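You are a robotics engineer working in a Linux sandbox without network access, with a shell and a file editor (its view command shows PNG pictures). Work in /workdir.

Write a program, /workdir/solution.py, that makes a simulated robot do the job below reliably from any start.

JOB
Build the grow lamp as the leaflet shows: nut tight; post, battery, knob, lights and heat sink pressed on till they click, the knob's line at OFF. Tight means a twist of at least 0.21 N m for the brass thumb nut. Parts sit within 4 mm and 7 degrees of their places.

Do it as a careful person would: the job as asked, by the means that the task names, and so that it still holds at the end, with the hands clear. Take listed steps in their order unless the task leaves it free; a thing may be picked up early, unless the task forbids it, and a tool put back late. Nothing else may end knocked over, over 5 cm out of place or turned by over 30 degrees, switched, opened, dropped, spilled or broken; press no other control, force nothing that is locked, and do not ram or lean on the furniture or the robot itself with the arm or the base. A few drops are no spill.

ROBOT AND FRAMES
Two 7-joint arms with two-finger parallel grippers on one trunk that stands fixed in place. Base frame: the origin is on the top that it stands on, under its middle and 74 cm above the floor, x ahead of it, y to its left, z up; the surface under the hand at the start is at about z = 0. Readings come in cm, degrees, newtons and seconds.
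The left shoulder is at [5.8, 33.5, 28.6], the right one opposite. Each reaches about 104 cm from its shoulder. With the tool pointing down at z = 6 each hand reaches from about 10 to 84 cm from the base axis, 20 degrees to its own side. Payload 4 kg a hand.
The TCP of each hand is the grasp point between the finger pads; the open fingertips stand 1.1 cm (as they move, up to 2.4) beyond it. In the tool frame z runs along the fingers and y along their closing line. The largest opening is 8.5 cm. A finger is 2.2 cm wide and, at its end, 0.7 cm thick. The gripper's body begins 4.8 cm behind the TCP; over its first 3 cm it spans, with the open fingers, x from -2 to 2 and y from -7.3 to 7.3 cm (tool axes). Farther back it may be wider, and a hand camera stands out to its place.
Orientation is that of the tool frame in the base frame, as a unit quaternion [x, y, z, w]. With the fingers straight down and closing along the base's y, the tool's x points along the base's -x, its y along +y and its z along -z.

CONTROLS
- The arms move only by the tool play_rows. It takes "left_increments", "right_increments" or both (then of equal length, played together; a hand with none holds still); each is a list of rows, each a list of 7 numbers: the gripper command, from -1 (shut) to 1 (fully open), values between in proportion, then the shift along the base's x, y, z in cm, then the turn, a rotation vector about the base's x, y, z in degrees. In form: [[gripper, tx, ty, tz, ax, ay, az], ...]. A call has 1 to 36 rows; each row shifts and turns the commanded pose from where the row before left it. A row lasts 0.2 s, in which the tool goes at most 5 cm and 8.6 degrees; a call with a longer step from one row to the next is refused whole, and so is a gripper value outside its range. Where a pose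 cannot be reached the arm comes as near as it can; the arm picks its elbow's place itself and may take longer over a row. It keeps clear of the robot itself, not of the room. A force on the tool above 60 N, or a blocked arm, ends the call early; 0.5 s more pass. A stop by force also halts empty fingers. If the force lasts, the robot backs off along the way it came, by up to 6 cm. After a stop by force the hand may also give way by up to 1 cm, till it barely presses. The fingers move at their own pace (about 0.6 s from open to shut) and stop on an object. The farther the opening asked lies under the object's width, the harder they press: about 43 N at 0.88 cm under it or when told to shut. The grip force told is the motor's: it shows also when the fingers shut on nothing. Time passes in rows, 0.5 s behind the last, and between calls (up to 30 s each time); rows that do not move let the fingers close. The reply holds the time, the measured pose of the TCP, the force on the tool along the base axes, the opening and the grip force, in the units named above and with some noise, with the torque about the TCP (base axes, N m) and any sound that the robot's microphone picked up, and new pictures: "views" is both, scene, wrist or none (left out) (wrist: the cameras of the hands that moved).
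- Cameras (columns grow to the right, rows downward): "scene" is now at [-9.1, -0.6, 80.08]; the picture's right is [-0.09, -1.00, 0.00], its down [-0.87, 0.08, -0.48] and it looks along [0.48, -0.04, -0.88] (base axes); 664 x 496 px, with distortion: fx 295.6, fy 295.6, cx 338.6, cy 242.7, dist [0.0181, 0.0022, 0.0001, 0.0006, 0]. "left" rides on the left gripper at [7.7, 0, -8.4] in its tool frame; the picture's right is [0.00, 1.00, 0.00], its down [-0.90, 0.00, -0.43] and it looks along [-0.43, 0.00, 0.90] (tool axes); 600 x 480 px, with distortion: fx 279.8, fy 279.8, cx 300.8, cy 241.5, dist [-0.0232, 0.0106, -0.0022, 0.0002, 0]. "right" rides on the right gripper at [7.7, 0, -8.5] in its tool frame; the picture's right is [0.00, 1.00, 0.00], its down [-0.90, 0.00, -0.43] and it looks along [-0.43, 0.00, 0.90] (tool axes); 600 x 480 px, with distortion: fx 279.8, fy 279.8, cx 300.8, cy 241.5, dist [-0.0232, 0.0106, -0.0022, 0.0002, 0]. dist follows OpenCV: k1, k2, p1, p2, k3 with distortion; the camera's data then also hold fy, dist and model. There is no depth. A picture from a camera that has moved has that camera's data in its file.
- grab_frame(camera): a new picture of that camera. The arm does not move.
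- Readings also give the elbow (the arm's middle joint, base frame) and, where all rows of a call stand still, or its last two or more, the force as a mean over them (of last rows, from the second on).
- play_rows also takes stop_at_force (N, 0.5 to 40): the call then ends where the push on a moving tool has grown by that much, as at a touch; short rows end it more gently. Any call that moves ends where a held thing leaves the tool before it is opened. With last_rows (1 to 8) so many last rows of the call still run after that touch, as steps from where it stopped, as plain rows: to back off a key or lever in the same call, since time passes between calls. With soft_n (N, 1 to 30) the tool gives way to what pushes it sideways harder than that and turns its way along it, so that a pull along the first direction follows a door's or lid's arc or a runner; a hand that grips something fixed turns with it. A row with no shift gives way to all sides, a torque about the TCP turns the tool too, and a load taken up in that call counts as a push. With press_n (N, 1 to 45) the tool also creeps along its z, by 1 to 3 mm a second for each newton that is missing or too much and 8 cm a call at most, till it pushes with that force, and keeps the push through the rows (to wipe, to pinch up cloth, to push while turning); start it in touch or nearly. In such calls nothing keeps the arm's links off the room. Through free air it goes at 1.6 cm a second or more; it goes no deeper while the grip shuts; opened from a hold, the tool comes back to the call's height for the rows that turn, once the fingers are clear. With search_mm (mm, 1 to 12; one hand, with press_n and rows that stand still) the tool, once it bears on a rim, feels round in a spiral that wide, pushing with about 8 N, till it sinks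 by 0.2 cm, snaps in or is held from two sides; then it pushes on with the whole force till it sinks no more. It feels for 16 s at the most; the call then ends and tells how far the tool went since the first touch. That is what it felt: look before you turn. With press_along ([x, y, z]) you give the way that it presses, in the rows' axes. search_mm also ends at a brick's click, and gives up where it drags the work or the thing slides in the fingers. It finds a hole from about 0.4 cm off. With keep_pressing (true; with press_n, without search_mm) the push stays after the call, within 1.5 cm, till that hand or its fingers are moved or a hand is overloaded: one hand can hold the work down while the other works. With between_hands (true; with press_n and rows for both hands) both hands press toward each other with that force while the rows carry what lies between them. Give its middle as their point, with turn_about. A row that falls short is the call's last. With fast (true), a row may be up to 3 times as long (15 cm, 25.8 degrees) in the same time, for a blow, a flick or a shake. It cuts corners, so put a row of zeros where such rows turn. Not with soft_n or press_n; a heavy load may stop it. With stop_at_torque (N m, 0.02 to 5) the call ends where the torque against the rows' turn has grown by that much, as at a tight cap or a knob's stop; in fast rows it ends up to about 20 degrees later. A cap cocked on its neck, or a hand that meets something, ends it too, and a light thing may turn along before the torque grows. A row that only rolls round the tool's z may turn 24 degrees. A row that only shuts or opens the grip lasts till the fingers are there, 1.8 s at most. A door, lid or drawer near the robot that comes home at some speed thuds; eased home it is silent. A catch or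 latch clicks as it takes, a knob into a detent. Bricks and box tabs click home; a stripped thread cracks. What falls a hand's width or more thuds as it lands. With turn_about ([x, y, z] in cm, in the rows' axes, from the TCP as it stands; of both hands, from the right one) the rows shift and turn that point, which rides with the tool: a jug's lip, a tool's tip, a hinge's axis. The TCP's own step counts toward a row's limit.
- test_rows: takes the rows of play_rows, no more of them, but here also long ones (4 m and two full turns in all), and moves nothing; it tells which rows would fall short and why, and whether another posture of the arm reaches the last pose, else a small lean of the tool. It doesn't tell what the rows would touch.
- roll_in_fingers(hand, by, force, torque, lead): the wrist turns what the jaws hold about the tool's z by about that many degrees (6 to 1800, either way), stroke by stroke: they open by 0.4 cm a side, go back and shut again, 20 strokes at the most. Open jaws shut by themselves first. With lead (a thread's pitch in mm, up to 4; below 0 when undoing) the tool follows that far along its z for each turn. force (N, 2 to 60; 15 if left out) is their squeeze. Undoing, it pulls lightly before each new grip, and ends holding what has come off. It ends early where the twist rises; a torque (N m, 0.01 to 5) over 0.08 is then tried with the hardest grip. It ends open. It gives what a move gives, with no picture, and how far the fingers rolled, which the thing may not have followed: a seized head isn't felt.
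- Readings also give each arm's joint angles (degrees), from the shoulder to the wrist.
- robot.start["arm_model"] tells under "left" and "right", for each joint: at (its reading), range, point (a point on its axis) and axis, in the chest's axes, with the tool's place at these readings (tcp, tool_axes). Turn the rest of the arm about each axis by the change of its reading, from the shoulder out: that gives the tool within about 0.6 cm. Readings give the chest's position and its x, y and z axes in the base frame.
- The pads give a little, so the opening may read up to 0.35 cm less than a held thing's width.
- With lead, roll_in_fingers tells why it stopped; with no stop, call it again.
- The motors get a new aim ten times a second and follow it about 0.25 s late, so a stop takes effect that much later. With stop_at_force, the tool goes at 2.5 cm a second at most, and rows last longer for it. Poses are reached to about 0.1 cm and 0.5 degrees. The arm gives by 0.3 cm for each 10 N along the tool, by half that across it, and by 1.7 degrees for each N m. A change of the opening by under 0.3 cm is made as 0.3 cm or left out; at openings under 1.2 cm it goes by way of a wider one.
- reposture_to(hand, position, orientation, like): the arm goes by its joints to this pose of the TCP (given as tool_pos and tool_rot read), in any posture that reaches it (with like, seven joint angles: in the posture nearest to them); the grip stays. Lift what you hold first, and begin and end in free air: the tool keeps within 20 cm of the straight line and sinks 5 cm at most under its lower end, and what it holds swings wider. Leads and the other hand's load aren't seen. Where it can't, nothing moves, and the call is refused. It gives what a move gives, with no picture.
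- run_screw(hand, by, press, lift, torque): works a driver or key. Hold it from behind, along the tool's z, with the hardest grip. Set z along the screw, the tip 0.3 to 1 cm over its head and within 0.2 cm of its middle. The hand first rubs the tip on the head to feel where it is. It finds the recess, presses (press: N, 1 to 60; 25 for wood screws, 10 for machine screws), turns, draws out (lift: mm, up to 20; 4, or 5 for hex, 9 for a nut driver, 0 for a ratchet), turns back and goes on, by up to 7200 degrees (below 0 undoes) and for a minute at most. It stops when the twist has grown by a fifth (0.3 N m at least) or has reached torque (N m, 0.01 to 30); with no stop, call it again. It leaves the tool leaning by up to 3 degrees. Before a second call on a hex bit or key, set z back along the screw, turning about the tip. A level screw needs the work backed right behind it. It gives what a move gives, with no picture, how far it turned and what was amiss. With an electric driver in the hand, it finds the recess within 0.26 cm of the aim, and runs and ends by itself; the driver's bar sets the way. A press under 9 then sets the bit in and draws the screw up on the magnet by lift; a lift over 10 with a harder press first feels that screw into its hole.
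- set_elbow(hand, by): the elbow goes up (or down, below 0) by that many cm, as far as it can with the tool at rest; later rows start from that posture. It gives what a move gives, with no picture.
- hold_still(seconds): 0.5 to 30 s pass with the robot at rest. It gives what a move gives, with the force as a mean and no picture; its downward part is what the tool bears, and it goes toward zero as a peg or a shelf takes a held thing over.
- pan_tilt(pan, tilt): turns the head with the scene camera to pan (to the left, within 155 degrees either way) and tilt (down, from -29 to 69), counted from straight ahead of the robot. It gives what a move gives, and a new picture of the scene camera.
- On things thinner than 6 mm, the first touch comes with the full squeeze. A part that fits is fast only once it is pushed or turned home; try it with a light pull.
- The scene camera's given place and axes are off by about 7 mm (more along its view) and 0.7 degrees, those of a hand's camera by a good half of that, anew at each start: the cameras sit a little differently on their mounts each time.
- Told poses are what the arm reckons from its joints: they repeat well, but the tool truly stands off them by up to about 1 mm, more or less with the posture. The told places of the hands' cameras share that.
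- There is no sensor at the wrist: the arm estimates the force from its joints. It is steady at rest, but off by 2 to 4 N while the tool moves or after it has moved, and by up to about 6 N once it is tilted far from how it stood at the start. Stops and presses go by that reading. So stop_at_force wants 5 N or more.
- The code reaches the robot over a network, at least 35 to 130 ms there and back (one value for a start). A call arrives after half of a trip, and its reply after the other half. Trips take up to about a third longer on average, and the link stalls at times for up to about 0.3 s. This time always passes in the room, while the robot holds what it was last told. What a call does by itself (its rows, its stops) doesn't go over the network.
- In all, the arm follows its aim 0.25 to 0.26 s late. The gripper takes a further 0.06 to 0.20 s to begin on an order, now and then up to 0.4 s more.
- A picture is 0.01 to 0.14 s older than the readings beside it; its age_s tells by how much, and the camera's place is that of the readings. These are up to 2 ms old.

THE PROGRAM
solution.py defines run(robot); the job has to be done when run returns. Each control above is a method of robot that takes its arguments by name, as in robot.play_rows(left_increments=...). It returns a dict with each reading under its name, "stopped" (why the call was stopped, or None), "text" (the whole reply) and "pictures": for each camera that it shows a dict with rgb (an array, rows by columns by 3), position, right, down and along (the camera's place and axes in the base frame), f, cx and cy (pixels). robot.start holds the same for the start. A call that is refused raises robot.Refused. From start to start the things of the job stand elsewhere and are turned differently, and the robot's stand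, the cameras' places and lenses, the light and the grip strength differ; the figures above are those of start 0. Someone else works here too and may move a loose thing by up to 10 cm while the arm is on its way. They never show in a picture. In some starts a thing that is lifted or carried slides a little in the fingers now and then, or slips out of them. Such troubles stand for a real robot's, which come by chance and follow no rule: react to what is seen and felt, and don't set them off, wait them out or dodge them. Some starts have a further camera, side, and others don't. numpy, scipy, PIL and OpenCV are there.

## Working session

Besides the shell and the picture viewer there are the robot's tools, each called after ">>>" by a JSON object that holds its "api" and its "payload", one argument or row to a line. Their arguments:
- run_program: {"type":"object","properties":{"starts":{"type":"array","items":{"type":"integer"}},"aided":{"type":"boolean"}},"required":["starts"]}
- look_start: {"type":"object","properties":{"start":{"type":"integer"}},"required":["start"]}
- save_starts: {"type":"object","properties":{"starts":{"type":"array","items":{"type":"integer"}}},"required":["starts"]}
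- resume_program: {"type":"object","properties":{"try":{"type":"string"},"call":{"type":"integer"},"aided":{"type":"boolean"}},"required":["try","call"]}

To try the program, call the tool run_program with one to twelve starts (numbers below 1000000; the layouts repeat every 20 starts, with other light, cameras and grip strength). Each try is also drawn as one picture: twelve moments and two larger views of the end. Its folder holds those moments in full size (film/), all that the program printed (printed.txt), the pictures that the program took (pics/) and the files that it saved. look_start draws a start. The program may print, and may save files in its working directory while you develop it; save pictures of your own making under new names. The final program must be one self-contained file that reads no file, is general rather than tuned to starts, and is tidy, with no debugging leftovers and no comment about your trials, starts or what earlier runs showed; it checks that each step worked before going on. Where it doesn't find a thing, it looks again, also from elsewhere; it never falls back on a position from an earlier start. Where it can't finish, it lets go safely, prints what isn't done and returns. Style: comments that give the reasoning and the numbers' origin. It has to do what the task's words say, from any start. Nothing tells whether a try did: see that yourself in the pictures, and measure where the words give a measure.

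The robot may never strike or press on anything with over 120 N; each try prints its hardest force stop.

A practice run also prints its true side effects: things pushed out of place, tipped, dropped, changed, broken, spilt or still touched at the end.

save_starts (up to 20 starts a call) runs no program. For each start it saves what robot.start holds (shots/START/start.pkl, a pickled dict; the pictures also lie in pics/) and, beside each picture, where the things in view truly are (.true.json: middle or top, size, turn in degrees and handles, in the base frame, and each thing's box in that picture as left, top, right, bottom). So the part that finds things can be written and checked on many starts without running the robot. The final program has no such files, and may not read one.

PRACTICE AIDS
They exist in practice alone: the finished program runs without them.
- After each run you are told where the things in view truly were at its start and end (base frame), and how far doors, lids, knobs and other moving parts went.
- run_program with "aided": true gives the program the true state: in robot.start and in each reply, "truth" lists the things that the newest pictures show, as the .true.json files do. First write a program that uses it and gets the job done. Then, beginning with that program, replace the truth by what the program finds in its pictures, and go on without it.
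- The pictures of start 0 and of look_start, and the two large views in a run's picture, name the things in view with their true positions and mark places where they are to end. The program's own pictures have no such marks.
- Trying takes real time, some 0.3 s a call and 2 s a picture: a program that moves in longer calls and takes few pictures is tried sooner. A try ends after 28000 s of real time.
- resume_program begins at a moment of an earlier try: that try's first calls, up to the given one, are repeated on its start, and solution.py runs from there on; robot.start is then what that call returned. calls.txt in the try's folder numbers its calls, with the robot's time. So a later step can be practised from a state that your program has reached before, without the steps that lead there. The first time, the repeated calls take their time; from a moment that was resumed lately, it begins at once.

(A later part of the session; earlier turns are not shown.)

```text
right True [31.4 -4.  24. ] [0.041 0.016 0.02 ] [0.029 0.004 0.009] [-0.111 -0.118 -0.258] [-0.157 -0.075 -0.175] 134 [-1.1, 47.7, -92.8, 100.9, 48.0, 84.9, 84.0] None
right True [ 31.6 -25.9  24. ] [-0.024  0.081 -0.07 ] [ 0.066 -0.008 -0.066] [ 0.031 -0.227 -0.127] [ 0.065 -0.185 -0.128] 0 [-64.2, 3.5, -80.8, 119.6, 3.9, 59.7, -3.1] None
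right True [ 28.2 -31.3  24. ] [-0.022  0.018  0.01 ] [ 0.105  0.01  -0.019] [ 0.134 -0.12  -0.068] [ 0.11  -0.055 -0.076] 76 [-52.0, -9.7, -53.0, 124.7, -3.2, 61.4, 88.3] None
right True [ 31.5 -42.3  24. ] [-0.019  0.029 -0.06 ] [ 0.057 -0.082 -0.056] [ 0.378  0.167 -0.37 ] [ 0.301  0.162 -0.366] 0 [-66.5, 1.9, -46.6, 118.8, 1.2, 60.2, -0.9] None
left True [32.8  0.9 24. ] [-0.01  -0.043  0.03 ] [0.067 0.088 0.01 ] [ 0.23   0.081 -0.127] [ 0.159  0.072 -0.111] -124 [81.7, 18.9, 49.8, 104.0, -26.6, 62.2, -101.6] None
left True [32.6 -4.1 24. ] [ 0.049 -0.012  0.04 ] [0.152 0.034 0.03 ] [-0.104  0.124 -0.08 ] [-0.129  0.175 -0.053] -45 [73.7, 24.6, 28.9, 90.3, -12.7, 68.4, -32.4] None
left True [ 30.7 -11.2  24. ] [-0.013 -0.039  0.09 ] [ 0.063 -0.079  0.058] [ 0.164 -0.171 -0.103] [ 0.087 -0.104 -0.057] 34 [70.5, 39.1, 9.4, 64.5, 3.3, 88.8, 37.0] None
left True [31.4 -3.9 24. ] [ 0.011 -0.068  0.   ] [ 0.008 -0.036  0.022] [-0.238 -0.094 -0.194] [-0.184 -0.061 -0.18 ] 134 [44.8, 23.3, -15.0, 90.8, 6.4, 66.5, 128.9] None
left True [31.5 17.7 24. ] [ 0.051 -0.01   0.01 ] [ 0.202  0.013 -0.003] [-0.221  0.061  0.112] [-0.3   -0.022  0.179] 0 [41.0, 3.1, 11.1, 116.8, -0.9, 60.0, 1.4] None
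left True [27.2 23.4 24. ] [ 0.01  -0.099  0.02 ] [ 0.058 -0.143 -0.016] [ 0.01   0.041 -0.099] [-0.061  0.096 -0.151] 77 [46.8, -5.3, 14.8, 125.0, 7.0, 61.5, 72.3] None
left True [31.6 34.  24. ] [ 0.05 -0.02 -0.01] [ 0.164  0.028 -0.005] [-0.11  -0.231  0.001] [-0.148 -0.195  0.002] 0 [24.0, -3.4, 25.5, 123.0, 1.6, 59.9, -1.6] None

start 3: the program ran to its end; ended at 64 s after 17 calls; force stops 0; side effects: none; picture: runs/011_start3/film.png
truly, at the start (base frame, cm): lamp foot middle [28.3, -4.9, 2.3], turned 166.0 degrees; clay saucer middle [37.0, 31.5, 1.4], turned -90.0 degrees; white lamp head middle [37.5, -30.9, 1.4], turned -90.0 degrees; black spacer middle [22.0, 33.0, 0.8], turned -90.0 degrees; green battery middle [22.0, 20.0, 1.8], turned -90.0 degrees; timer knob middle [28.2, 32.5, 1.3], turned -90.0 degrees; square lamp post middle [32.0, 21.5, 8.7], turned -90.0 degrees; brass thumb nut middle [22.0, 27.0, 1.1], turned -90.0 degrees; red plug-in light middle [23.6, -20.5, 1.5], turned 33.0 degrees; blue plug-in light middle [21.5, -31.0, 1.5], turned -90.0 degrees; white plug-in light middle [21.9, -42.3, 1.5], turned 86.0 degrees; black heat sink middle [29.2, -31.0, 1.6], turned -90.0 degrees; grow lamp leaflet middle [55.5, -2.0, 13.3], turned -90.0 degrees; yellow lamp tray middle [30.0, 27.0, 1.7], turned -90.0 degrees; grey lamp tray middle [30.0, -31.0, 0.7], turned -90.0 degrees
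truly, at the end (base frame, cm): lamp foot middle [28.3, -4.9, 2.3], turned 166.0 degrees; clay saucer middle [37.0, 31.5, 1.4], turned -90.0 degrees; white lamp head middle [37.5, -30.9, 1.4], turned -90.0 degrees; black spacer middle [22.0, 33.0, 0.8], turned -90.0 degrees; green battery middle [22.0, 20.0, 1.8], turned -90.0 degrees; timer knob middle [28.2, 32.5, 1.3], turned -90.0 degrees; square lamp post middle [32.0, 21.5, 8.7], turned -90.0 degrees; brass thumb nut middle [22.0, 27.0, 1.1], turned -90.0 degrees; red plug-in light middle [23.6, -20.5, 1.5], turned 33.0 degrees; blue plug-in light middle [21.5, -31.0, 1.5], turned -90.0 degrees; white plug-in light middle [21.9, -42.3, 1.5], turned 86.0 degrees; black heat sink middle [29.2, -31.0, 1.6], turned -90.0 degrees; blue towel middle [21.9, 52.0, 2.0], its own corners [[20.0, 52.3, 0.1], [13.5, 47.8, 1.2], [30.0, 46.6, 1.5], [36.3, 48.4, 0.1]], 21% lying open; drip tube middle [21.5, -62.0, 0.2]; drip tube middle [21.5, -63.9, 0.2]; drip tube middle [21.5, -65.8, 0.2]
right True [32.2 -8.9 24. ] [0.02  0.035 0.05 ] [-0.094  0.003  0.046] [-0.093 -0.11  -0.039] [-0.115 -0.066 -0.015] -122 [36.5, 7.1, 1.4, 113.0, -10.4, 54.9, -116.4] None
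right True [32.5 -4.1 24. ] [-0.04  -0.003 -0.03 ] [-0.092 -0.141 -0.041] [0.229 0.006 0.2  ] [0.029 0.035 0.167] -44 [37.0, 16.0, -13.1, 101.3, 3.9, 63.0, -48.1] None
right True [31.7  3.2 24. ] [-0.022  0.018 -0.03 ] [ 0.012 -0.106 -0.017] [0.033 0.092 0.055] [-0.174 -0.026  0.145] 33 [42.7, 34.1, -30.1, 78.8, 22.1, 85.9, 18.4] None
right True [31.5 -3.9 24. ] [-0.06  -0.017 -0.01 ] [-0.038  0.025 -0.024] [ 0.003 -0.115 -0.029] [-0.024 -0.161  0.045] 134 [5.8, 25.7, -60.6, 101.1, 24.2, 67.5, 109.5] None
right True [ 31.5 -26.   24. ] [-0.015 -0.013  0.   ] [-0.043 -0.158 -0.027] [ 0.016 -0.114 -0.468] [-0.162 -0.061 -0.437] 0 [-12.0, -0.5, -26.6, 120.4, -0.3, 60.0, 0.7] None
right True [ 28.2 -31.4  24. ] [-0.034  0.046  0.01 ] [ 0.024 -0.082 -0.002] [0.3   0.046 0.086] [ 0.143 -0.096  0.188] 76 [-10.6, -6.2, -18.6, 125.4, 3.0, 61.3, 78.2] None
right True [ 31.4 -42.3  24. ] [ 0.02   0.036 -0.02 ] [-0.069 -0.094 -0.068] [ 0.     0.    -0.237] [-0.11   0.019 -0.244] 0 [-26.3, 0.0, -6.0, 120.1, 0.0, 59.9, 0.3] None
left True [33.   0.8 24. ] [-0.063 -0.013 -0.03 ] [ 0.059 -0.023 -0.029] [-0.011  0.027 -0.03 ] [-0.113 -0.159  0.052] -124 [82.0, 18.9, 50.2, 104.2, -26.9, 61.9, -101.4] None
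left True [32.5 -4.2 24. ] [-0.023 -0.048 -0.03 ] [ 0.032 -0.194 -0.042] [-0.124 -0.104 -0.194] [-0.313 -0.002 -0.203] -45 [74.2, 24.6, 29.1, 90.4, -12.7, 68.1, -32.5] None
left True [ 30.6 -11.1  24. ] [-0.029 -0.02  -0.05 ] [-0.074 -0.119 -0.071] [0.091 0.046 0.174] [0.04  0.181 0.297] 34 [69.7, 39.0, 8.0, 64.7, 3.8, 88.7, 36.2] None
left True [31.5 -3.8 24. ] [-0.017 -0.022 -0.03 ] [-0.005 -0.014 -0.039] [-0.02  -0.228  0.148] [ 0.012 -0.198  0.153] 135 [45.2, 23.2, -14.5, 91.0, 6.3, 66.6, 128.7] None
left True [31.4 17.6 24. ] [-0.016 -0.037 -0.02 ] [ 0.02  -0.155 -0.049] [-0.362 -0.019  0.112] [-0.504  0.086  0.078] 0 [41.4, 2.9, 11.3, 117.0, -1.0, 60.0, 1.3] None
left True [27.1 23.5 24. ] [-0.032 -0.062 -0.04 ] [-0.091 -0.166 -0.061] [0.097 0.091 0.317] [0.096 0.14  0.22 ] 77 [47.1, -5.4, 14.9, 125.2, 7.2, 61.6, 71.7] None
left True [31.5 33.9 24. ] [ 0.046 -0.021  0.01 ] [ 0.117 -0.169 -0.007] [-0.344 -0.007  0.23 ] [-0.439  0.042  0.212] 0 [24.2, -3.2, 25.6, 122.8, 1.3, 60.1, -1.7] None

start 4: the program ran to its end; ended at 64 s after 17 calls; force stops 0; side effects: none; picture: runs/011_start4/film.png
truly, at the start (base frame, cm): lamp foot middle [24.9, 0.5, 2.3], turned 9.0 degrees; clay saucer middle [37.0, 31.5, 1.4], turned -90.0 degrees; white lamp head middle [37.5, -30.9, 1.4], turned -90.0 degrees; green battery middle [22.0, 20.0, 1.8], turned -90.0 degrees; timer knob middle [28.2, 32.5, 1.3], turned -90.0 degrees; square lamp post middle [32.0, 21.5, 8.7], turned -90.0 degrees; black heat sink middle [29.5, -34.6, 1.6], turned 96.0 degrees; grow lamp leaflet middle [55.5, -2.0, 13.3], turned -90.0 degrees; yellow lamp tray middle [30.0, 27.0, 1.7], turned -90.0 degrees; grey lamp tray middle [30.0, -31.0, 0.7], turned -90.0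 degrees; blue towel middle [21.9, 52.0, 2.0], its own corners [[20.0, 52.3, 0.1], [13.4, 47.8, 1.2], [30.0, 46.6, 1.5], [36.3, 48.4, 0.1]], 21% lying open
truly, at the end (base frame, cm): lamp foot middle [24.9, 0.5, 2.3], turned 9.0 degrees; clay saucer middle [37.0, 31.5, 1.4], turned -90.0 degrees; white lamp head middle [37.5, -30.9, 1.4], turned -90.0 degrees; black spacer middle [22.0, 33.0, 0.8], turned -90.0 degrees; green battery middle [22.0, 20.0, 1.8], turned -90.0 degrees; timer knob middle [28.2, 32.5, 1.3], turned -90.0 degrees; square lamp post middle [32.0, 21.5, 8.7], turned -90.0 degrees; brass thumb nut middle [22.0, 27.0, 1.1], turned -90.0 degrees; blue plug-in light middle [21.5, -31.0, 1.5], turned -90.0 degrees; white plug-in light middle [18.9, -36.8, 1.5], turned -160.0 degrees; black heat sink middle [29.5, -34.6, 1.6], turned 96.0 degrees; blue towel middle [21.9, 52.0, 2.0], its own corners [[20.0, 52.3, 0.1], [13.4, 47.8, 1.2], [30.0, 46.6, 1.5], [36.3, 48.4, 0.1]], 21% lying open; drip tube middle [21.5, -62.0, 0.2]; drip tube middle [21.5, -63.9, 0.2]; drip tube middle [21.5, -65.8, 0.2]; drip tube middle [21.5, -67.7, 0.2]
right True [32.3 -8.9 24. ] [0.001 0.002 0.03 ] [-0.013  0.045  0.023] [ 0.142  0.167 -0.342] [ 0.032  0.202 -0.26 ] -122 [37.1, 7.3, 2.5, 113.0, -11.0, 55.0, -115.8] None
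right True [32.5 -4.  24. ] [-0.063  0.028 -0.   ] [-0.132  0.042  0.035] [-0.124  0.34  -0.143] [-0.102  0.214 -0.104] -44 [37.9, 16.3, -12.1, 100.8, 3.6, 63.6, -48.2] None
right True [31.6  3.2 24. ] [-0.062  0.039  0.02 ] [-0.12   0.001  0.037] [ 0.042 -0.229  0.097] [ 0.064 -0.176  0.133] 33 [43.3, 33.8, -29.3, 79.0, 21.8, 85.6, 18.5] None
right True [31.5 -4.  24. ] [ 0.063 -0.018  0.05 ] [ 0.015 -0.029  0.075] [-0.102 -0.461 -0.143] [-0.085 -0.3   -0.105] 134 [7.2, 24.4, -57.9, 101.3, 22.8, 66.8, 111.0] None
right True [ 31.5 -25.9  24. ] [-0.026 -0.085  0.01 ] [-0.124 -0.092  0.026] [ 0.196  0.258 -0.468] [ 0.143  0.198 -0.387] 0 [-9.7, -0.3, -24.3, 120.3, -0.4, 60.2, 0.9] None
right True [ 28.1 -31.3  24. ] [-0.038  0.032 -0.02 ] [-0.068  0.003  0.018] [-0.027  0.042 -0.158] [ 0.089 -0.034 -0.045] 76 [-8.3, -6.2, -16.9, 125.6, 3.5, 61.4, 77.1] None
right True [ 31.5 -42.2  24. ] [-0.021 -0.066  0.05 ] [-0.09  -0.063  0.058] [ 0.245  0.073 -0.237] [ 0.242  0.091 -0.205] 0 [-24.4, 0.1, -3.8, 119.8, -0.3, 60.4, 0.6] None
left True [32.9  0.7 24. ] [-0.012 -0.043 -0.04 ] [-0.007 -0.097 -0.039] [ 0.15   0.013 -0.032] [-0.024 -0.04   0.075] -124 [72.0, 16.6, 36.0, 103.8, -21.5, 59.7, -107.2] None
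left True [32.4 -4.1 24. ] [ 0.01   0.032 -0.12 ] [-0.04  -0.046 -0.112] [0.    0.    0.034] [0.004 0.1   0.07 ] -45 [66.5, 23.6, 17.6, 90.3, -7.5, 67.3, -37.5] None
left True [ 30.7 -11.   24. ] [ 0.028 -0.035 -0.06 ] [-0.031 -0.068 -0.068] [-0.156 -0.013  0.161] [0.01  0.059 0.133] 34 [64.0, 39.0, -3.3, 64.7, 10.1, 88.9, 31.7] None
left True [31.6 -3.9 24. ] [ 0.08   0.048 -0.06 ] [ 0.087  0.038 -0.063] [-0.104  0.124  0.148] [-0.082 -0.005  0.091] 135 [35.6, 25.3, -28.5, 90.4, 12.6, 67.5, 123.2] None
left True [31.4 17.7 24. ] [ 0.006 -0.023 -0.07 ] [-0.086 -0.106 -0.051] [-0.141 -0.08   0.474] [-0.086  0.092  0.519] 0 [31.6, 3.1, 0.8, 116.8, -0.1, 60.0, -0.2] None
left True [27.2 23.6 24. ] [-0.004 -0.017 -0.04 ] [-0.087 -0.082 -0.026] [-0.499 -0.055  0.143] [-0.318 -0.02   0.148] 77 [30.6, -5.1, 0.7, 125.0, 5.3, 61.0, 75.0] None
left True [31.4 34.  24. ] [ 0.042 -0.022 -0.04 ] [ 0.015 -0.117 -0.052] [-0.112 -0.117  0.23 ] [-0.089 -0.051  0.236] 0 [10.3, -2.9, 12.2, 122.8, 0.6, 59.9, -0.9] None

start 5: the program ran to its end; ended at 68 s after 17 calls; force stops 0; side effects: none; picture: runs/011_start5/film.png
truly, at the start (base frame, cm): lamp foot middle [30.3, 3.2, 2.3], turned -79.0 degrees; clay saucer middle [41.2, 37.0, 1.4], turned -91.0 degrees; white lamp head middle [42.5, -25.9, 1.4], turned -90.0 degrees; black spacer middle [26.2, 38.7, 0.8], turned -91.0 degrees; green battery middle [26.1, 25.7, 1.8], turned -91.0 degrees; timer knob middle [32.4, 38.1, 1.3], turned -91.0 degrees; square lamp post middle [36.1, 27.1, 8.7], turned -91.0 degrees; brass thumb nut middle [26.2, 32.7, 1.1], turned -91.0 degrees; red plug-in light middle [28.2, -15.2, 1.5], turned -155.0 degrees; blue plug-in light middle [26.5, -26.0, 1.5], turned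 -90.0 degrees; white plug-in light middle [32.6, -36.8, 1.5], turned 115.0 degrees; black heat sink middle [34.2, -26.0, 1.6], turned -90.0 degrees; yellow lamp tray middle [34.2, 32.6, 1.7], turned -91.0 degrees; blue towel middle [26.9, 57.0, 2.0], its own corners [[25.0, 57.3, 0.1], [18.5, 52.8, 1.2], [35.0, 51.6, 1.5], [41.3, 53.4, 0.1]], 21% lying open; grow lamp leaflet middle [60.5, 3.0, 13.3], turned -90.0 degrees; grey lamp tray middle [35.0, -26.0, 0.7], turned -90.0 degrees
truly, at the end (base frame, cm): lamp foot middle [30.3, 3.2, 2.3], turned -79.0 degrees; clay saucer middle [41.2, 37.0, 1.4], turned -91.0 degrees; white lamp head middle [42.5, -25.9, 1.4], turned -90.0 degrees; black spacer middle [26.2, 38.7, 0.8], turned -91.0 degrees; green battery middle [26.1, 25.7, 1.8], turned -91.0 degrees; timer knob middle [32.4, 38.1, 1.3], turned -91.0 degrees; square lamp post middle [36.1, 27.1, 8.7], turned -91.0 degrees; brass thumb nut middle [26.2, 32.7, 1.1], turned -91.0 degrees; red plug-in light middle [28.2, -15.2, 1.5], turned -155.0 degrees; blue plug-in light middle [26.5, -26.0, 1.5], turned -90.0 degrees; white plug-in light middle [32.6, -36.8, 1.5], turned 115.0 degrees; black heat sink middle [34.2, -26.0, 1.6], turned -90.0 degrees; blue towel middle [26.9, 57.0, 2.0], its own corners [[25.0, 57.3, 0.1], [18.5, 52.8, 1.2], [35.0, 51.6, 1.5], [41.3, 53.4, 0.1]], 21% lying open; drip tube middle [26.5, -58.9, 0.2]; drip tube middle [26.5, -57.0, 0.2]; drip tube middle [26.5, -60.8, 0.2]
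right True [32.3 -8.9 24. ] [-0.003  0.006 -0.08 ] [ 0.102  0.045 -0.06 ] [-0.172 -0.164 -0.369] [-0.176 -0.14  -0.25 ] -122 [66.8, 7.7, 36.0, 113.9, -15.9, 56.0, -110.0] None
right True [32.6 -3.9 24. ] [-0.035 -0.035 -0.06 ] [ 0.038  0.088 -0.049] [-0.108 -0.232  0.2  ] [-0.078 -0.222  0.217] -44 [64.5, 15.8, 21.7, 102.0, -6.2, 63.4, -37.5] None
right True [31.5  3.3 24. ] [ 0.002  0.042 -0.08 ] [-0.007  0.087 -0.061] [-0.205  0.005  0.065] [-0.227 -0.008  0.102] 33 [61.8, 30.8, 2.3, 79.6, 7.2, 82.5, 31.7] None
right True [31.4 -4.1 24. ] [0.005 0.005 0.02 ] [-0.003  0.007  0.068] [ 0.121 -0.226 -0.029] [ 0.142 -0.203  0.031] 134 [33.7, 15.5, -18.7, 102.4, 5.6, 62.8, 128.7] None
right True [ 31.5 -25.8  24. ] [ 0.011 -0.037 -0.06 ] [ 0.08   0.069 -0.02 ] [ 0.258 -0.196 -0.468] [ 0.247 -0.17  -0.416] 0 [21.3, -1.2, 6.0, 121.3, -0.1, 59.7, 0.0] None
right True [ 28.1 -31.3  24. ] [0.05  0.011 0.01 ] [0.018 0.101 0.05 ] [0.3   0.053 0.248] [0.273 0.088 0.272] 76 [27.3, -7.0, 14.9, 126.4, 7.2, 61.9, 71.6] None
right True [ 31.6 -42.1  24. ] [-0.01  -0.053  0.02 ] [0.084 0.049 0.029] [-0.093  0.133 -0.35 ] [-0.071  0.098 -0.356] 0 [6.6, -0.8, 26.3, 120.7, 0.6, 60.1, -0.7] None
left True [32.8  0.7 24. ] [ 0.022  0.015 -0.07 ] [-0.078  0.031 -0.054] [ 0.136 -0.147 -0.018] [ 0.036 -0.162  0.075] -124 [85.0, 19.9, 54.5, 104.4, -28.6, 62.7, -99.7] None
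left True [32.4 -4.  24. ] [-0.043  0.068 -0.07 ] [-0.158  0.195 -0.05 ] [-0.134 -0.218 -0.08 ] [-0.193 -0.151 -0.029] -45 [76.5, 24.6, 32.4, 91.3, -13.9, 67.9, -31.3] None
left True [ 30.8 -11.   24. ] [ 0.033  0.066 -0.06 ] [ 0.023  0.134 -0.012] [0.018 0.133 0.184] [0.041 0.111 0.285] 34 [71.7, 38.9, 12.5, 65.2, 1.4, 88.3, 38.4] None
left True [31.6 -4.  24. ] [-0.057  0.002 -0.02 ] [-0.061 -0.021 -0.01 ] [ 0.124  0.104 -0.08 ] [ 0.168  0.002 -0.045] 135 [47.2, 23.3, -11.6, 90.5, 5.0, 66.9, 130.1] None
left True [31.4 17.8 24. ] [-0.009  0.026 -0.08 ] [-0.083  0.143 -0.07 ] [-0.252 -0.049  0.222] [-0.182  0.071  0.354] 0 [46.2, 2.8, 16.7, 117.3, -1.1, 59.9, 1.6] None
left True [27.3 23.6 24. ] [ 0.051  0.011 -0.1  ] [ 0.04   0.1   -0.113] [ 0.078 -0.052 -0.102] [ 0.183  0.003 -0.082] 77 [46.0, -5.2, 14.5, 125.2, 7.2, 61.3, 72.7] None
left True [31.4 34.1 24. ] [ 0.072  0.021 -0.09 ] [-0.025  0.121 -0.083] [-0.225 -0.234  0.23 ] [-0.185 -0.207  0.244] 0 [23.4, -3.5, 25.1, 123.2, 1.5, 59.7, -1.5] None

start 6: the program ran to its end; ended at 63 s after 17 calls; force stops 0; side effects: none; picture: runs/011_start6/film.png
truly, at the start (base frame, cm): lamp foot middle [30.2, -8.3, 2.3], turned -4.0 degrees; clay saucer middle [35.5, 32.1, 1.4], turned -87.0 degrees; white lamp head middle [37.5, -30.9, 1.4], turned -90.0 degrees; black spacer middle [20.4, 32.9, 0.8], turned -87.0 degrees; green battery middle [21.0, 20.0, 1.8], turned -87.0 degrees; timer knob middle [26.6, 32.7, 1.3], turned -87.0 degrees; square lamp post middle [30.9, 21.9, 8.7], turned -87.0 degrees; brass thumb nut middle [20.7, 26.9, 1.1], turned -87.0 degrees; red plug-in light middle [21.5, -24.5, 1.5], turned -90.0 degrees; blue plug-in light middle [19.2, -38.5, 1.5], turned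 -85.0 degrees; white plug-in light middle [24.6, -46.5, 1.1], turned 131.0 degrees; black heat sink middle [29.2, -31.0, 1.6], turned -90.0 degrees; grow lamp leaflet middle [56.3, -3.2, 13.3], turned -91.0 degrees; yellow lamp tray middle [28.7, 27.3, 1.7], turned -87.0 degrees; grey lamp tray middle [30.0, -31.0, 0.7], turned -90.0 degrees
truly, at the end (base frame, cm): lamp foot middle [30.2, -8.3, 2.3], turned -4.0 degrees; clay saucer middle [35.5, 32.1, 1.4], turned -87.0 degrees; white lamp head middle [37.5, -30.9, 1.4], turned -90.0 degrees; black spacer middle [20.4, 32.9, 0.8], turned -87.0 degrees; green battery middle [21.0, 20.0, 1.8], turned -87.0 degrees; timer knob middle [26.6, 32.7, 1.3], turned -87.0 degrees; square lamp post middle [30.9, 21.9, 8.7], turned -87.0 degrees; brass thumb nut middle [20.7, 26.9, 1.1], turned -87.0 degrees; red plug-in light middle [21.5, -24.5, 1.5], turned -90.0 degrees; blue plug-in light middle [19.2, -38.5, 1.5], turned -85.0 degrees; white plug-in light middle [24.6, -46.5, 1.1], turned 131.0 degrees; black heat sink middle [29.2, -31.0, 1.6], turned -90.0 degrees; blue towel middle [21.9, 52.0, 2.0], its own corners [[20.0, 52.3, 0.1], [13.5, 47.8, 1.2], [30.0, 46.6, 1.5], [36.3, 48.4, 0.1]], 21% lying open; drip tube middle [21.5, -62.0, 0.2]; drip tube middle [21.5, -63.9, 0.2]; drip tube middle [21.5, -65.8, 0.2]
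right True [32.2 -8.9 24. ] [ 0.053 -0.001  0.07 ] [ 0.127 -0.043  0.067] [-0.023  0.31  -0.166] [ 0.003  0.329 -0.162] -122 [26.4, 7.8, -9.4, 112.4, -8.9, 55.0, -118.0] None
right True [32.6 -4.  24. ] [ 0.111 -0.04   0.02 ] [ 0.238 -0.057  0.024] [-0.235  0.223  0.2  ] [-0.301  0.311  0.2  ] -44 [29.1, 17.6, -23.6, 100.2, 7.7, 64.1, -51.8] None
right True [31.6  3.3 24. ] [0.056 0.01  0.08 ] [ 0.128 -0.023  0.046] [0.111 0.196 0.205] [-0.016  0.26   0.234] 33 [37.1, 36.7, -41.0, 78.4, 27.5, 88.3, 13.7] None
right True [31.4 -4.  24. ] [ 0.129 -0.05   0.   ] [ 0.132 -0.044 -0.004] [0.229 0.006 0.086] [ 0.239 -0.033  0.043] 134 [-0.8, 34.8, -77.1, 101.1, 35.4, 73.3, 98.2] None
right True [ 31.6 -25.9  24. ] [ 0.077 -0.025  0.01 ] [ 0.188 -0.015 -0.011] [-0.114 -0.016 -0.355] [-0.179  0.017 -0.322] 0 [-27.9, 0.2, -42.8, 119.8, 0.3, 60.0, 0.2] None
right True [ 28.1 -31.3  24. ] [ 0.085 -0.043  0.09 ] [ 0.165 -0.017  0.108] [0.135 0.046 0.004] [-0.003  0.108  0.029] 76 [-30.6, -6.8, -36.2, 124.8, 1.0, 61.5, 81.6] None
right True [ 31.5 -42.2  24. ] [ 0.083 -0.084  0.03 ] [ 0.178 -0.118  0.038] [ 0.358  0.054 -0.124] [ 0.314  0.187 -0.135] 0 [-44.3, 0.9, -23.9, 119.1, 0.1, 60.2, 0.5] None
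left True [32.8  0.8 24. ] [-0.018 -0.06   0.   ] [-0.08   0.086 -0.012] [0.312 0.014 0.128] [0.187 0.029 0.052] -124 [83.6, 19.5, 52.4, 104.1, -27.6, 62.5, -100.9] None
left True [32.5 -4.  24. ] [0.088 0.058 0.03 ] [0.136 0.18  0.034] [ 0.114 -0.01   0.148] [0.039 0.098 0.215] -44 [75.3, 24.8, 31.1, 90.5, -13.4, 68.6, -31.9] None
left True [ 30.8 -11.1  24. ] [-0.035  0.046  0.07 ] [0.047 0.081 0.049] [0.091 0.046 0.174] [0.108 0.166 0.205] 34 [70.5, 39.0, 9.9, 64.7, 2.8, 88.8, 37.2] None
left True [31.5 -4.  24. ] [-0.008  0.022  0.05 ] [-0.021  0.025  0.063] [ 0.218 -0.134 -0.194] [ 0.164 -0.133 -0.203] 134 [45.2, 23.4, -14.7, 90.5, 6.5, 67.0, 128.9] None
left True [31.5 17.8 24. ] [0.035 0.119 0.02 ] [0.094 0.215 0.022] [ 0.11  -0.031  0.222] [0.027 0.09  0.281] 0 [42.6, 2.9, 12.8, 117.0, -0.6, 60.2, 1.1] None
left True [27.2 23.5 24. ] [ 0.044  0.119 -0.04 ] [ 0.113  0.134 -0.038] [-0.062  0.123  0.156] [-0.061  0.192  0.173] 77 [47.9, -5.4, 16.5, 125.1, 7.1, 61.5, 72.5] None
left True [31.5 34.1 24. ] [ 0.011  0.129 -0.04 ] [ 0.062  0.267 -0.047] [ 0.117 -0.112  0.23 ] [-0.026  0.025  0.237] 0 [25.1, -3.4, 26.7, 123.0, 1.8, 60.0, -1.9] None

start 7: the program ran to its end; ended at 63 s after 17 calls; force stops 0; side effects: none; picture: runs/011_start7/film.png
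truly, at the start (base frame, cm): lamp foot middle [26.4, -3.1, 2.3], turned -134.0 degrees; clay saucer middle [35.1, 31.0, 1.4], turned -84.0 degrees; white lamp head middle [37.5, -30.9, 1.4], turned -90.0 degrees; black spacer middle [20.0, 31.0, 0.8], turned -84.0 degrees; green battery middle [21.3, 18.1, 1.8], turned -84.0 degrees; timer knob middle [26.3, 31.1, 1.3], turned -84.0 degrees; square lamp post middle [31.1, 20.6, 8.7], turned -84.0 degrees; brass thumb nut middle [20.6, 25.0, 1.1], turned -84.0 degrees; red plug-in light middle [23.4, -21.5, 1.5], turned -156.0 degrees; blue plug-in light middle [21.5, -31.0, 1.5], turned -90.0 degrees; white plug-in light middle [18.0, -37.4, 1.5], turned -55.0 degrees; black heat sink middle [29.2, -31.0, 1.6], turned -90.0 degrees; grow lamp leaflet middle [56.3, -0.7, 13.3], turned -92.0 degrees; yellow lamp tray middle [28.6, 25.8, 1.7], turned -84.0 degrees; grey lamp tray middle [30.0, -31.0, 0.7], turned -90.0 degrees
truly, at the end (base frame, cm): lamp foot middle [26.4, -3.1, 2.3], turned -134.0 degrees; clay saucer middle [35.1, 31.0, 1.4], turned -84.0 degrees; white lamp head middle [37.5, -30.9, 1.4], turned -90.0 degrees; black spacer middle [20.0, 31.0, 0.8], turned -84.0 degrees; green battery middle [21.3, 18.1, 1.8], turned -84.0 degrees; timer knob middle [26.3, 31.1, 1.3], turned -84.0 degrees; square lamp post middle [31.1, 20.6, 8.7], turned -84.0 degrees; brass thumb nut middle [20.6, 25.0, 1.1], turned -84.0 degrees; red plug-in light middle [23.4, -21.5, 1.5], turned -156.0 degrees; blue plug-in light middle [21.5, -31.0, 1.5], turned -90.0 degrees; white plug-in light middle [18.0, -37.4, 1.5], turned -55.0 degrees; black heat sink middle [29.2, -31.0, 1.6], turned -90.0 degrees; blue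 towel middle [21.9, 52.0, 2.0], its own corners [[20.0, 52.3, 0.1], [13.4, 47.8, 1.2], [30.0, 46.6, 1.5], [36.3, 48.4, 0.1]], 21% lying open; drip tube middle [21.5, -62.0, 0.2]; drip tube middle [21.5, -63.9, 0.2]; drip tube middle [21.5, -65.8, 0.2]
right True [32.3 -8.8 24. ] [ 0.027 -0.002  0.03 ] [-0.031  0.13   0.061] [ 0.06   0.218 -0.011] [0.006 0.14  0.053] -122 [26.5, 7.8, -9.6, 112.5, -8.8, 54.8, -118.0] None
right True [32.5 -4.  24. ] [ 0.006 -0.076 -0.01 ] [-0.111 -0.064 -0.   ] [-0.118  0.111  0.2  ] [-0.09   0.066  0.198] -45 [29.1, 17.3, -23.7, 100.6, 7.7, 63.8, -52.1] None
right True [31.6  3.2 24. ] [-0.028 -0.094  0.03 ] [-0.1   -0.145  0.088] [-0.366  0.001  0.064] [-0.274  0.094  0.085] 33 [37.2, 36.7, -41.1, 78.6, 27.8, 88.4, 13.2] None
right True [31.5 -4.  24. ] [ 0.044 -0.084  0.01 ] [ 0.061 -0.077  0.028] [-0.003  0.115 -0.143] [-0.051  0.086 -0.094] 135 [-0.7, 34.9, -77.1, 100.9, 35.5, 73.7, 97.9] None
right True [ 31.4 -25.9  24. ] [-0.065 -0.106 -0.05 ] [-0.204 -0.11  -0.025] [-0.129  0.098 -0.355] [-0.093  0.011 -0.299] 0 [-28.5, -0.1, -43.1, 120.1, 0.1, 60.0, 0.6] None
right True [ 28.1 -31.4  24. ] [-0.067 -0.079  0.05 ] [-0.106 -0.14   0.026] [-0.024  0.046 -0.075] [ 0.097  0.086 -0.038] 76 [-30.9, -7.1, -36.0, 125.1, 0.8, 61.4, 82.0] None
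right True [ 31.4 -42.1  24. ] [ 0.009 -0.142 -0.02 ] [-0.108 -0.073  0.006] [-0.113  0.02  -0.35 ] [ 0.008  0.041 -0.326] 0 [-44.4, 0.6, -24.1, 119.5, 0.3, 60.0, -0.1] None
left True [32.9  0.7 24. ] [-0.09  -0.051  0.04 ] [-0.033 -0.129  0.003] [ 0.069  0.094 -0.126] [ 0.077  0.161 -0.105] -124 [74.4, 17.0, 39.2, 103.7, -22.6, 60.3, -106.0] None
left True [32.4 -4.1 24. ] [-0.007 -0.029  0.12 ] [-0.084 -0.128  0.109] [-0.104  0.124 -0.08 ] [ 0.01   0.183 -0.112] -45 [69.4, 23.8, 22.0, 90.1, -9.5, 68.0, -35.5] None
left True [ 30.7 -11.1  24. ] [-0.114 -0.076  0.11 ] [-0.179 -0.109  0.087] [0.107 0.227 0.035] [0.204 0.086 0.003] 34 [67.0, 39.0, 2.5, 64.4, 6.9, 89.2, 34.2] None
left True [31.6 -3.9 24. ] [-0.093 -0.001  0.15 ] [-0.065  0.003  0.104] [-0.333  0.144 -0.308] [-0.268  0.129 -0.24 ] 135 [38.4, 24.3, -24.2, 90.5, 10.2, 67.3, 125.5] None
left True [31.4 17.7 24. ] [-0.067 -0.022  0.1  ] [-0.174 -0.11   0.088] [-0.11   0.031  0.112] [-0.067 -0.021  0.186] 0 [35.4, 2.8, 4.8, 116.9, -0.4, 60.2, 0.4] None
left True [27.2 23.6 24. ] [ 0.026 -0.031  0.07 ] [-0.085 -0.007  0.054] [ 0.195  0.176 -0.091] [ 0.204  0.069 -0.047] 77 [34.9, -4.9, 4.2, 124.7, 6.0, 61.7, 74.1] None
left True [31.5 34.  24. ] [-0.047 -0.015  0.15 ] [-0.111 -0.145  0.107] [ 0.005 -0.229  0.345] [ 0.098 -0.125  0.261] 0 [13.8, -3.3, 15.4, 122.8, 1.0, 60.2, -1.5] None

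start 8: the program ran to its end; ended at 53 s after 17 calls; force stops 0; side effects: none; picture: runs/011_start8/film.png
truly, at the start (base frame, cm): lamp foot middle [37.8, 1.2, 2.3], turned -108.0 degrees; clay saucer middle [41.0, 37.9, 1.4], turned -89.0 degrees; white lamp head middle [42.5, -25.9, 1.4], turned -90.0 degrees; black spacer middle [26.0, 39.2, 0.8], turned -89.0 degrees; green battery middle [26.1, 26.2, 1.8], turned -89.0 degrees; timer knob middle [32.2, 38.8, 1.3], turned -89.0 degrees; square lamp post middle [36.1, 27.8, 8.7], turned -89.0 degrees; brass thumb nut middle [26.0, 33.2, 1.1], turned -89.0 degrees; red plug-in light middle [30.2, -16.4, 1.5], turned -28.0 degrees; blue plug-in light middle [26.5, -26.0, 1.5], turned -90.0 degrees; white plug-in light middle [31.5, -35.9, 1.5], turned 106.0 degrees; black heat sink middle [34.2, -26.0, 1.6], turned -90.0 degrees; grow lamp leaflet middle [61.0, 2.2, 13.3], turned -90.0 degrees; yellow lamp tray middle [34.0, 33.3, 1.7], turned -89.0 degrees; grey lamp tray middle [35.0, -26.0, 0.7], turned -90.0 degrees; blue towel middle [26.9, 57.0, 2.0], its own corners [[25.0, 57.3, 0.1], [18.5, 52.8, 1.2], [35.0, 51.6, 1.5], [41.3, 53.4, 0.1]], 21% lying open
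truly, at the end (base frame, cm): lamp foot middle [37.8, 1.2, 2.3], turned -108.0 degrees; clay saucer middle [41.0, 37.9, 1.4], turned -89.0 degrees; white lamp head middle [42.5, -25.9, 1.4], turned -90.0 degrees; black spacer middle [26.0, 39.2, 0.8], turned -89.0 degrees; green battery middle [26.1, 26.2, 1.8], turned -89.0 degrees; timer knob middle [32.2, 38.8, 1.3], turned -89.0 degrees; square lamp post middle [36.1, 27.8, 8.7], turned -89.0 degrees; brass thumb nut middle [26.0, 33.2, 1.1], turned -89.0 degrees; red plug-in light middle [30.2, -16.4, 1.5], turned -28.0 degrees; blue plug-in light middle [26.5, -26.0, 1.5], turned -90.0 degrees; white plug-in light middle [31.5, -35.9, 1.5], turned 106.0 degrees; black heat sink middle [34.2, -26.0, 1.6], turned -90.0 degrees; drip tube middle [26.5, -57.0, 0.2]; drip tube middle [26.5, -58.9, 0.2]; drip tube middle [26.5, -60.8, 0.2]; drip tube middle [26.5, -62.7, 0.2]
right True [32.3 -9.  24. ] [-0.065  0.014 -0.01 ] [ 0.017  0.013 -0.059] [-0.179 -0.171 -0.29 ] [-0.294 -0.122 -0.362] -122 [74.6, 8.0, 44.9, 114.3, -17.1, 56.5, -108.5] None
right True [32.6 -4.  24. ] [ 0.011 -0.047  0.05 ] [0.153 0.034 0.022] [-0.232  0.108 -0.029] [-0.342  0.036  0.021] -44 [69.2, 16.4, 28.3, 101.7, -8.5, 64.3, -35.1] None
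right True [31.6  3.4 24. ] [0.003 0.032 0.06 ] [0.041 0.106 0.006] [-0.033 -0.022 -0.178] [-0.098 -0.081 -0.2  ] 33 [65.0, 30.7, 7.9, 79.5, 4.6, 82.5, 34.0] None
right True [31.4 -4.  24. ] [-0.051  0.017  0.07 ] [-0.04   0.018  0.052] [ 0.     0.    -0.029] [ 0.002 -0.052 -0.031] 134 [38.8, 15.1, -12.5, 102.3, 3.6, 63.0, 130.6] None
right True [ 31.6 -25.8  24. ] [-0.005 -0.045  0.06 ] [0.148 0.048 0.041] [ 0.211  0.145 -0.127] [ 0.078  0.07  -0.12 ] 0 [26.3, -1.1, 11.1, 121.0, 0.0, 60.3, 0.3] None
right True [ 28.1 -31.2  24. ] [ 0.006 -0.037 -0.01 ] [ 0.053  0.056 -0.058] [-0.031 -0.12  -0.151] [-0.018 -0.256 -0.139] 76 [32.7, -7.4, 19.3, 126.6, 8.2, 61.9, 69.6] None
right True [ 31.6 -42.2  24. ] [ 0.027 -0.026  0.04 ] [ 0.187  0.012 -0.013] [ 0.039  0.226 -0.237] [-0.092  0.135 -0.203] 0 [10.9, -0.8, 30.9, 120.6, 0.5, 60.3, -0.3] None
left True [32.8  0.7 24. ] [23.006  2.883  0.83 ] [23.092  2.941  0.857] [  4.801  19.504 134.494] [  4.587  19.416 134.614] -124 [175.4, -57.8, 98.2, 65.6, 53.1, 90.9, 83.2] None
left True [32.4 -4.  24. ] [23.524  7.625  0.82 ] [23.567  7.673  0.842] [  -3.943   -7.944 -136.943] [  -3.769   -7.887 -136.818] -45 [175.3, -58.0, 97.7, 65.8, 53.9, 90.9, 86.0] None
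left True [ 30.8 -11.   24. ] [25.2   14.667  0.94 ] [25.286 14.744  0.962] [-19.445   6.459 -48.334] [-19.444   6.343 -48.211] 34 [175.3, -59.2, 95.3, 65.3, 56.0, 92.5, 86.3] None
left True [31.6 -4.  24. ] [24.996  9.405  0.7  ] [25.071  9.444  0.751] [-6.267  9.361 23.678] [-6.34   9.263 23.768] 135 [175.3, -61.1, 97.6, 57.5, 50.5, 97.4, 111.3] None
left True [31.4 17.8 24. ] [24.963  9.39   0.71 ] [24.838  9.534  0.713] [  2.472 -11.007  23.971] [  2.358 -10.964  24.072] 0 [156.0, -29.7, 130.9, 90.7, 33.4, 64.1, -26.3] None
left True [27.3 23.6 24. ] [25.046  9.465  0.71 ] [25.047  9.632  0.731] [-10.794  -7.004  22.894] [-10.783  -7.108  23.029] 77 [127.1, -37.9, 101.5, 98.2, 39.6, 67.1, 50.7] None
left True [31.4 34.1 24. ] [24.962  9.449  0.69 ] [24.848  9.482  0.728] [ 8.133 -7.928 23.639] [ 8.041 -7.937 23.716] 0 [144.3, -30.2, 138.1, 87.0, 32.2, 66.7, -39.4] None

start 9: the program ran to its end; ended at 63 s after 17 calls; force stops 0; side effects: none; picture: runs/011_start9/film.png
truly, at the start (base frame, cm): lamp foot middle [27.7, -2.6, 2.3], turned -122.0 degrees; clay saucer middle [35.9, 30.6, 1.4], turned -90.0 degrees; white lamp head middle [37.5, -30.9, 1.4], turned -90.0 degrees; green battery middle [21.0, 19.0, 1.8], turned -90.0 degrees; timer knob middle [27.1, 31.6, 1.3], turned -90.0 degrees; square lamp post middle [31.0, 20.6, 8.7], turned -90.0 degrees; brass thumb nut middle [21.0, 26.0, 1.1], turned -90.0 degrees; blue plug-in light middle [21.5, -31.0, 1.5], turned -90.0 degrees; white plug-in light middle [23.3, -42.2, 1.5], turned 106.0 degrees; black heat sink middle [29.2, -31.0, 1.6], turned -90.0 degrees; grow lamp leaflet middle [55.5, -2.0, 13.3], turned -90.0 degrees; yellow lamp tray middle [29.0, 26.1,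 1.7], turned -90.0 degrees; grey lamp tray middle [30.0, -31.0, 0.7], turned -90.0 degrees
truly, at the end (base frame, cm): lamp foot middle [27.7, -2.6, 2.3], turned -122.0 degrees; clay saucer middle [35.9, 30.6, 1.4], turned -90.0 degrees; white lamp head middle [37.5, -30.9, 1.4], turned -90.0 degrees; black spacer middle [20.9, 32.0, 0.8], turned -90.0 degrees; green battery middle [21.0, 19.0, 1.8], turned -90.0 degrees; timer knob middle [27.1, 31.6, 1.3], turned -90.0 degrees; square lamp post middle [31.0, 20.6, 8.7], turned -90.0 degrees; brass thumb nut middle [21.0, 26.0, 1.1], turned -90.0 degrees; blue plug-in light middle [21.5, -31.0, 1.5], turned -90.0 degrees; white plug-in light middle [23.3, -42.2, 1.5], turned 106.0 degrees; black heat sink middle [29.2, -31.0, 1.6], turned -90.0 degrees; blue towel middle [21.9, 52.0, 2.0], its own corners [[20.0, 52.3, 0.1], [13.5, 47.8, 1.2], [30.0, 46.6, 1.5], [36.3, 48.4, 0.1]], 21% lying open; drip tube middle [21.5, -62.0, 0.2]; drip tube middle [21.5, -63.9, 0.2]; drip tube middle [21.5, -65.8, 0.2]; drip tube middle [21.5, -67.7, 0.2]
right True [32.2 -8.9 24. ] [-0.014 -0.009 -0.03 ] [ 0.032 -0.032 -0.047] [ 0.221  0.222 -0.012] [ 0.12   0.222 -0.004] -122 [31.3, 7.4, -3.7, 113.0, -10.2, 54.7, -116.3] None
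right True [32.6 -4.  24. ] [-0.049  0.023 -0.02 ] [-0.001 -0.026 -0.02 ] [ 0.105  0.347 -0.029] [-0.09   0.22  -0.059] -44 [33.1, 16.8, -18.1, 100.7, 5.5, 63.6, -49.9] None
right True [31.6  3.3 24. ] [ 0.002  0.098 -0.06 ] [ 0.045  0.035 -0.037] [-0.035  0.02   0.143] [-0.092 -0.143  0.166] 33 [40.6, 35.2, -34.5, 78.5, 24.5, 86.8, 16.3] None
right True [31.4 -4.  24. ] [-0.031  0.047  0.   ] [-0.016  0.047  0.014] [-0.108 -0.232  0.086] [-0.074 -0.181 -0.018] 134 [2.8, 29.0, -67.7, 101.1, 28.9, 69.6, 104.6] None
right True [ 31.6 -25.9  24. ] [-0.008  0.027 -0.05 ] [ 0.06  -0.    -0.007] [ 0.129 -0.098 -0.127] [ 0.001 -0.13  -0.199] 0 [-18.2, -0.1, -32.9, 120.2, -0.2, 59.9, 0.9] None
right True [ 28.2 -31.3  24. ] [ 0.012  0.028 -0.02 ] [ 0.044  0.003 -0.009] [-0.024  0.204 -0.165] [ 0.004  0.1   -0.129] 76 [-16.5, -6.1, -24.3, 125.2, 2.7, 61.4, 78.4] None
right True [ 31.5 -42.2  24. ] [-0.088  0.048  0.01 ] [-0.024 -0.01   0.042] [-0.226  0.039 -0.237] [-0.331  0.052 -0.231] 0 [-31.5, 0.1, -11.5, 119.9, 0.2, 60.1, -0.1] None
left True [32.9  0.9 24. ] [-0.022  0.007 -0.05 ] [ 0.003  0.123 -0.042] [ 0.224 -0.06   0.136] [ 0.109 -0.142  0.142] -124 [80.2, 18.2, 47.4, 104.3, -25.5, 61.3, -102.8] None
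left True [32.6 -4.1 24. ] [-0.05  0.04 -0.07] [ 0.093  0.054 -0.053] [ 0.248  0.209 -0.194] [ 0.082  0.194 -0.145] -44 [72.5, 24.6, 26.9, 90.1, -11.7, 68.5, -33.2] None
left True [ 30.7 -11.2  24. ] [-0.01   0.034  0.   ] [ 0.013 -0.036 -0.01 ] [ 0.065 -0.253 -0.028] [-0.051 -0.112  0.008] 34 [68.9, 38.9, 6.2, 64.7, 5.1, 88.6, 35.6] None
left True [31.4 -3.9 24. ] [ 0.01 -0.01  0.04] [-0.02  -0.009  0.053] [-0.124 -0.104 -0.194] [-0.121 -0.081 -0.139] 134 [42.5, 23.6, -18.5, 90.8, 8.0, 66.7, 127.4] None
left True [31.5 17.7 24. ] [-0.104  0.069  0.06 ] [0.005 0.076 0.06 ] [-0.141 -0.08   0.363] [-0.396 -0.113  0.37 ] 0 [40.2, 2.8, 10.1, 117.0, -0.7, 60.1, 0.9] None
left True [27.1 23.4 24. ] [-0.065 -0.025 -0.04 ] [-0.041 -0.08  -0.01 ] [ 0.196  0.183 -0.251] [ 0.057  0.302 -0.141] 77 [40.0, -5.0, 8.5, 124.9, 6.4, 61.6, 73.2] None
left True [31.6 34.  24. ] [-0.094  0.084  0.02 ] [0.009 0.117 0.026] [ 0.002 -0.115  0.115] [-0.172 -0.185  0.174] 0 [18.0, -3.2, 19.9, 122.9, 1.2, 60.0, -1.3] None
```

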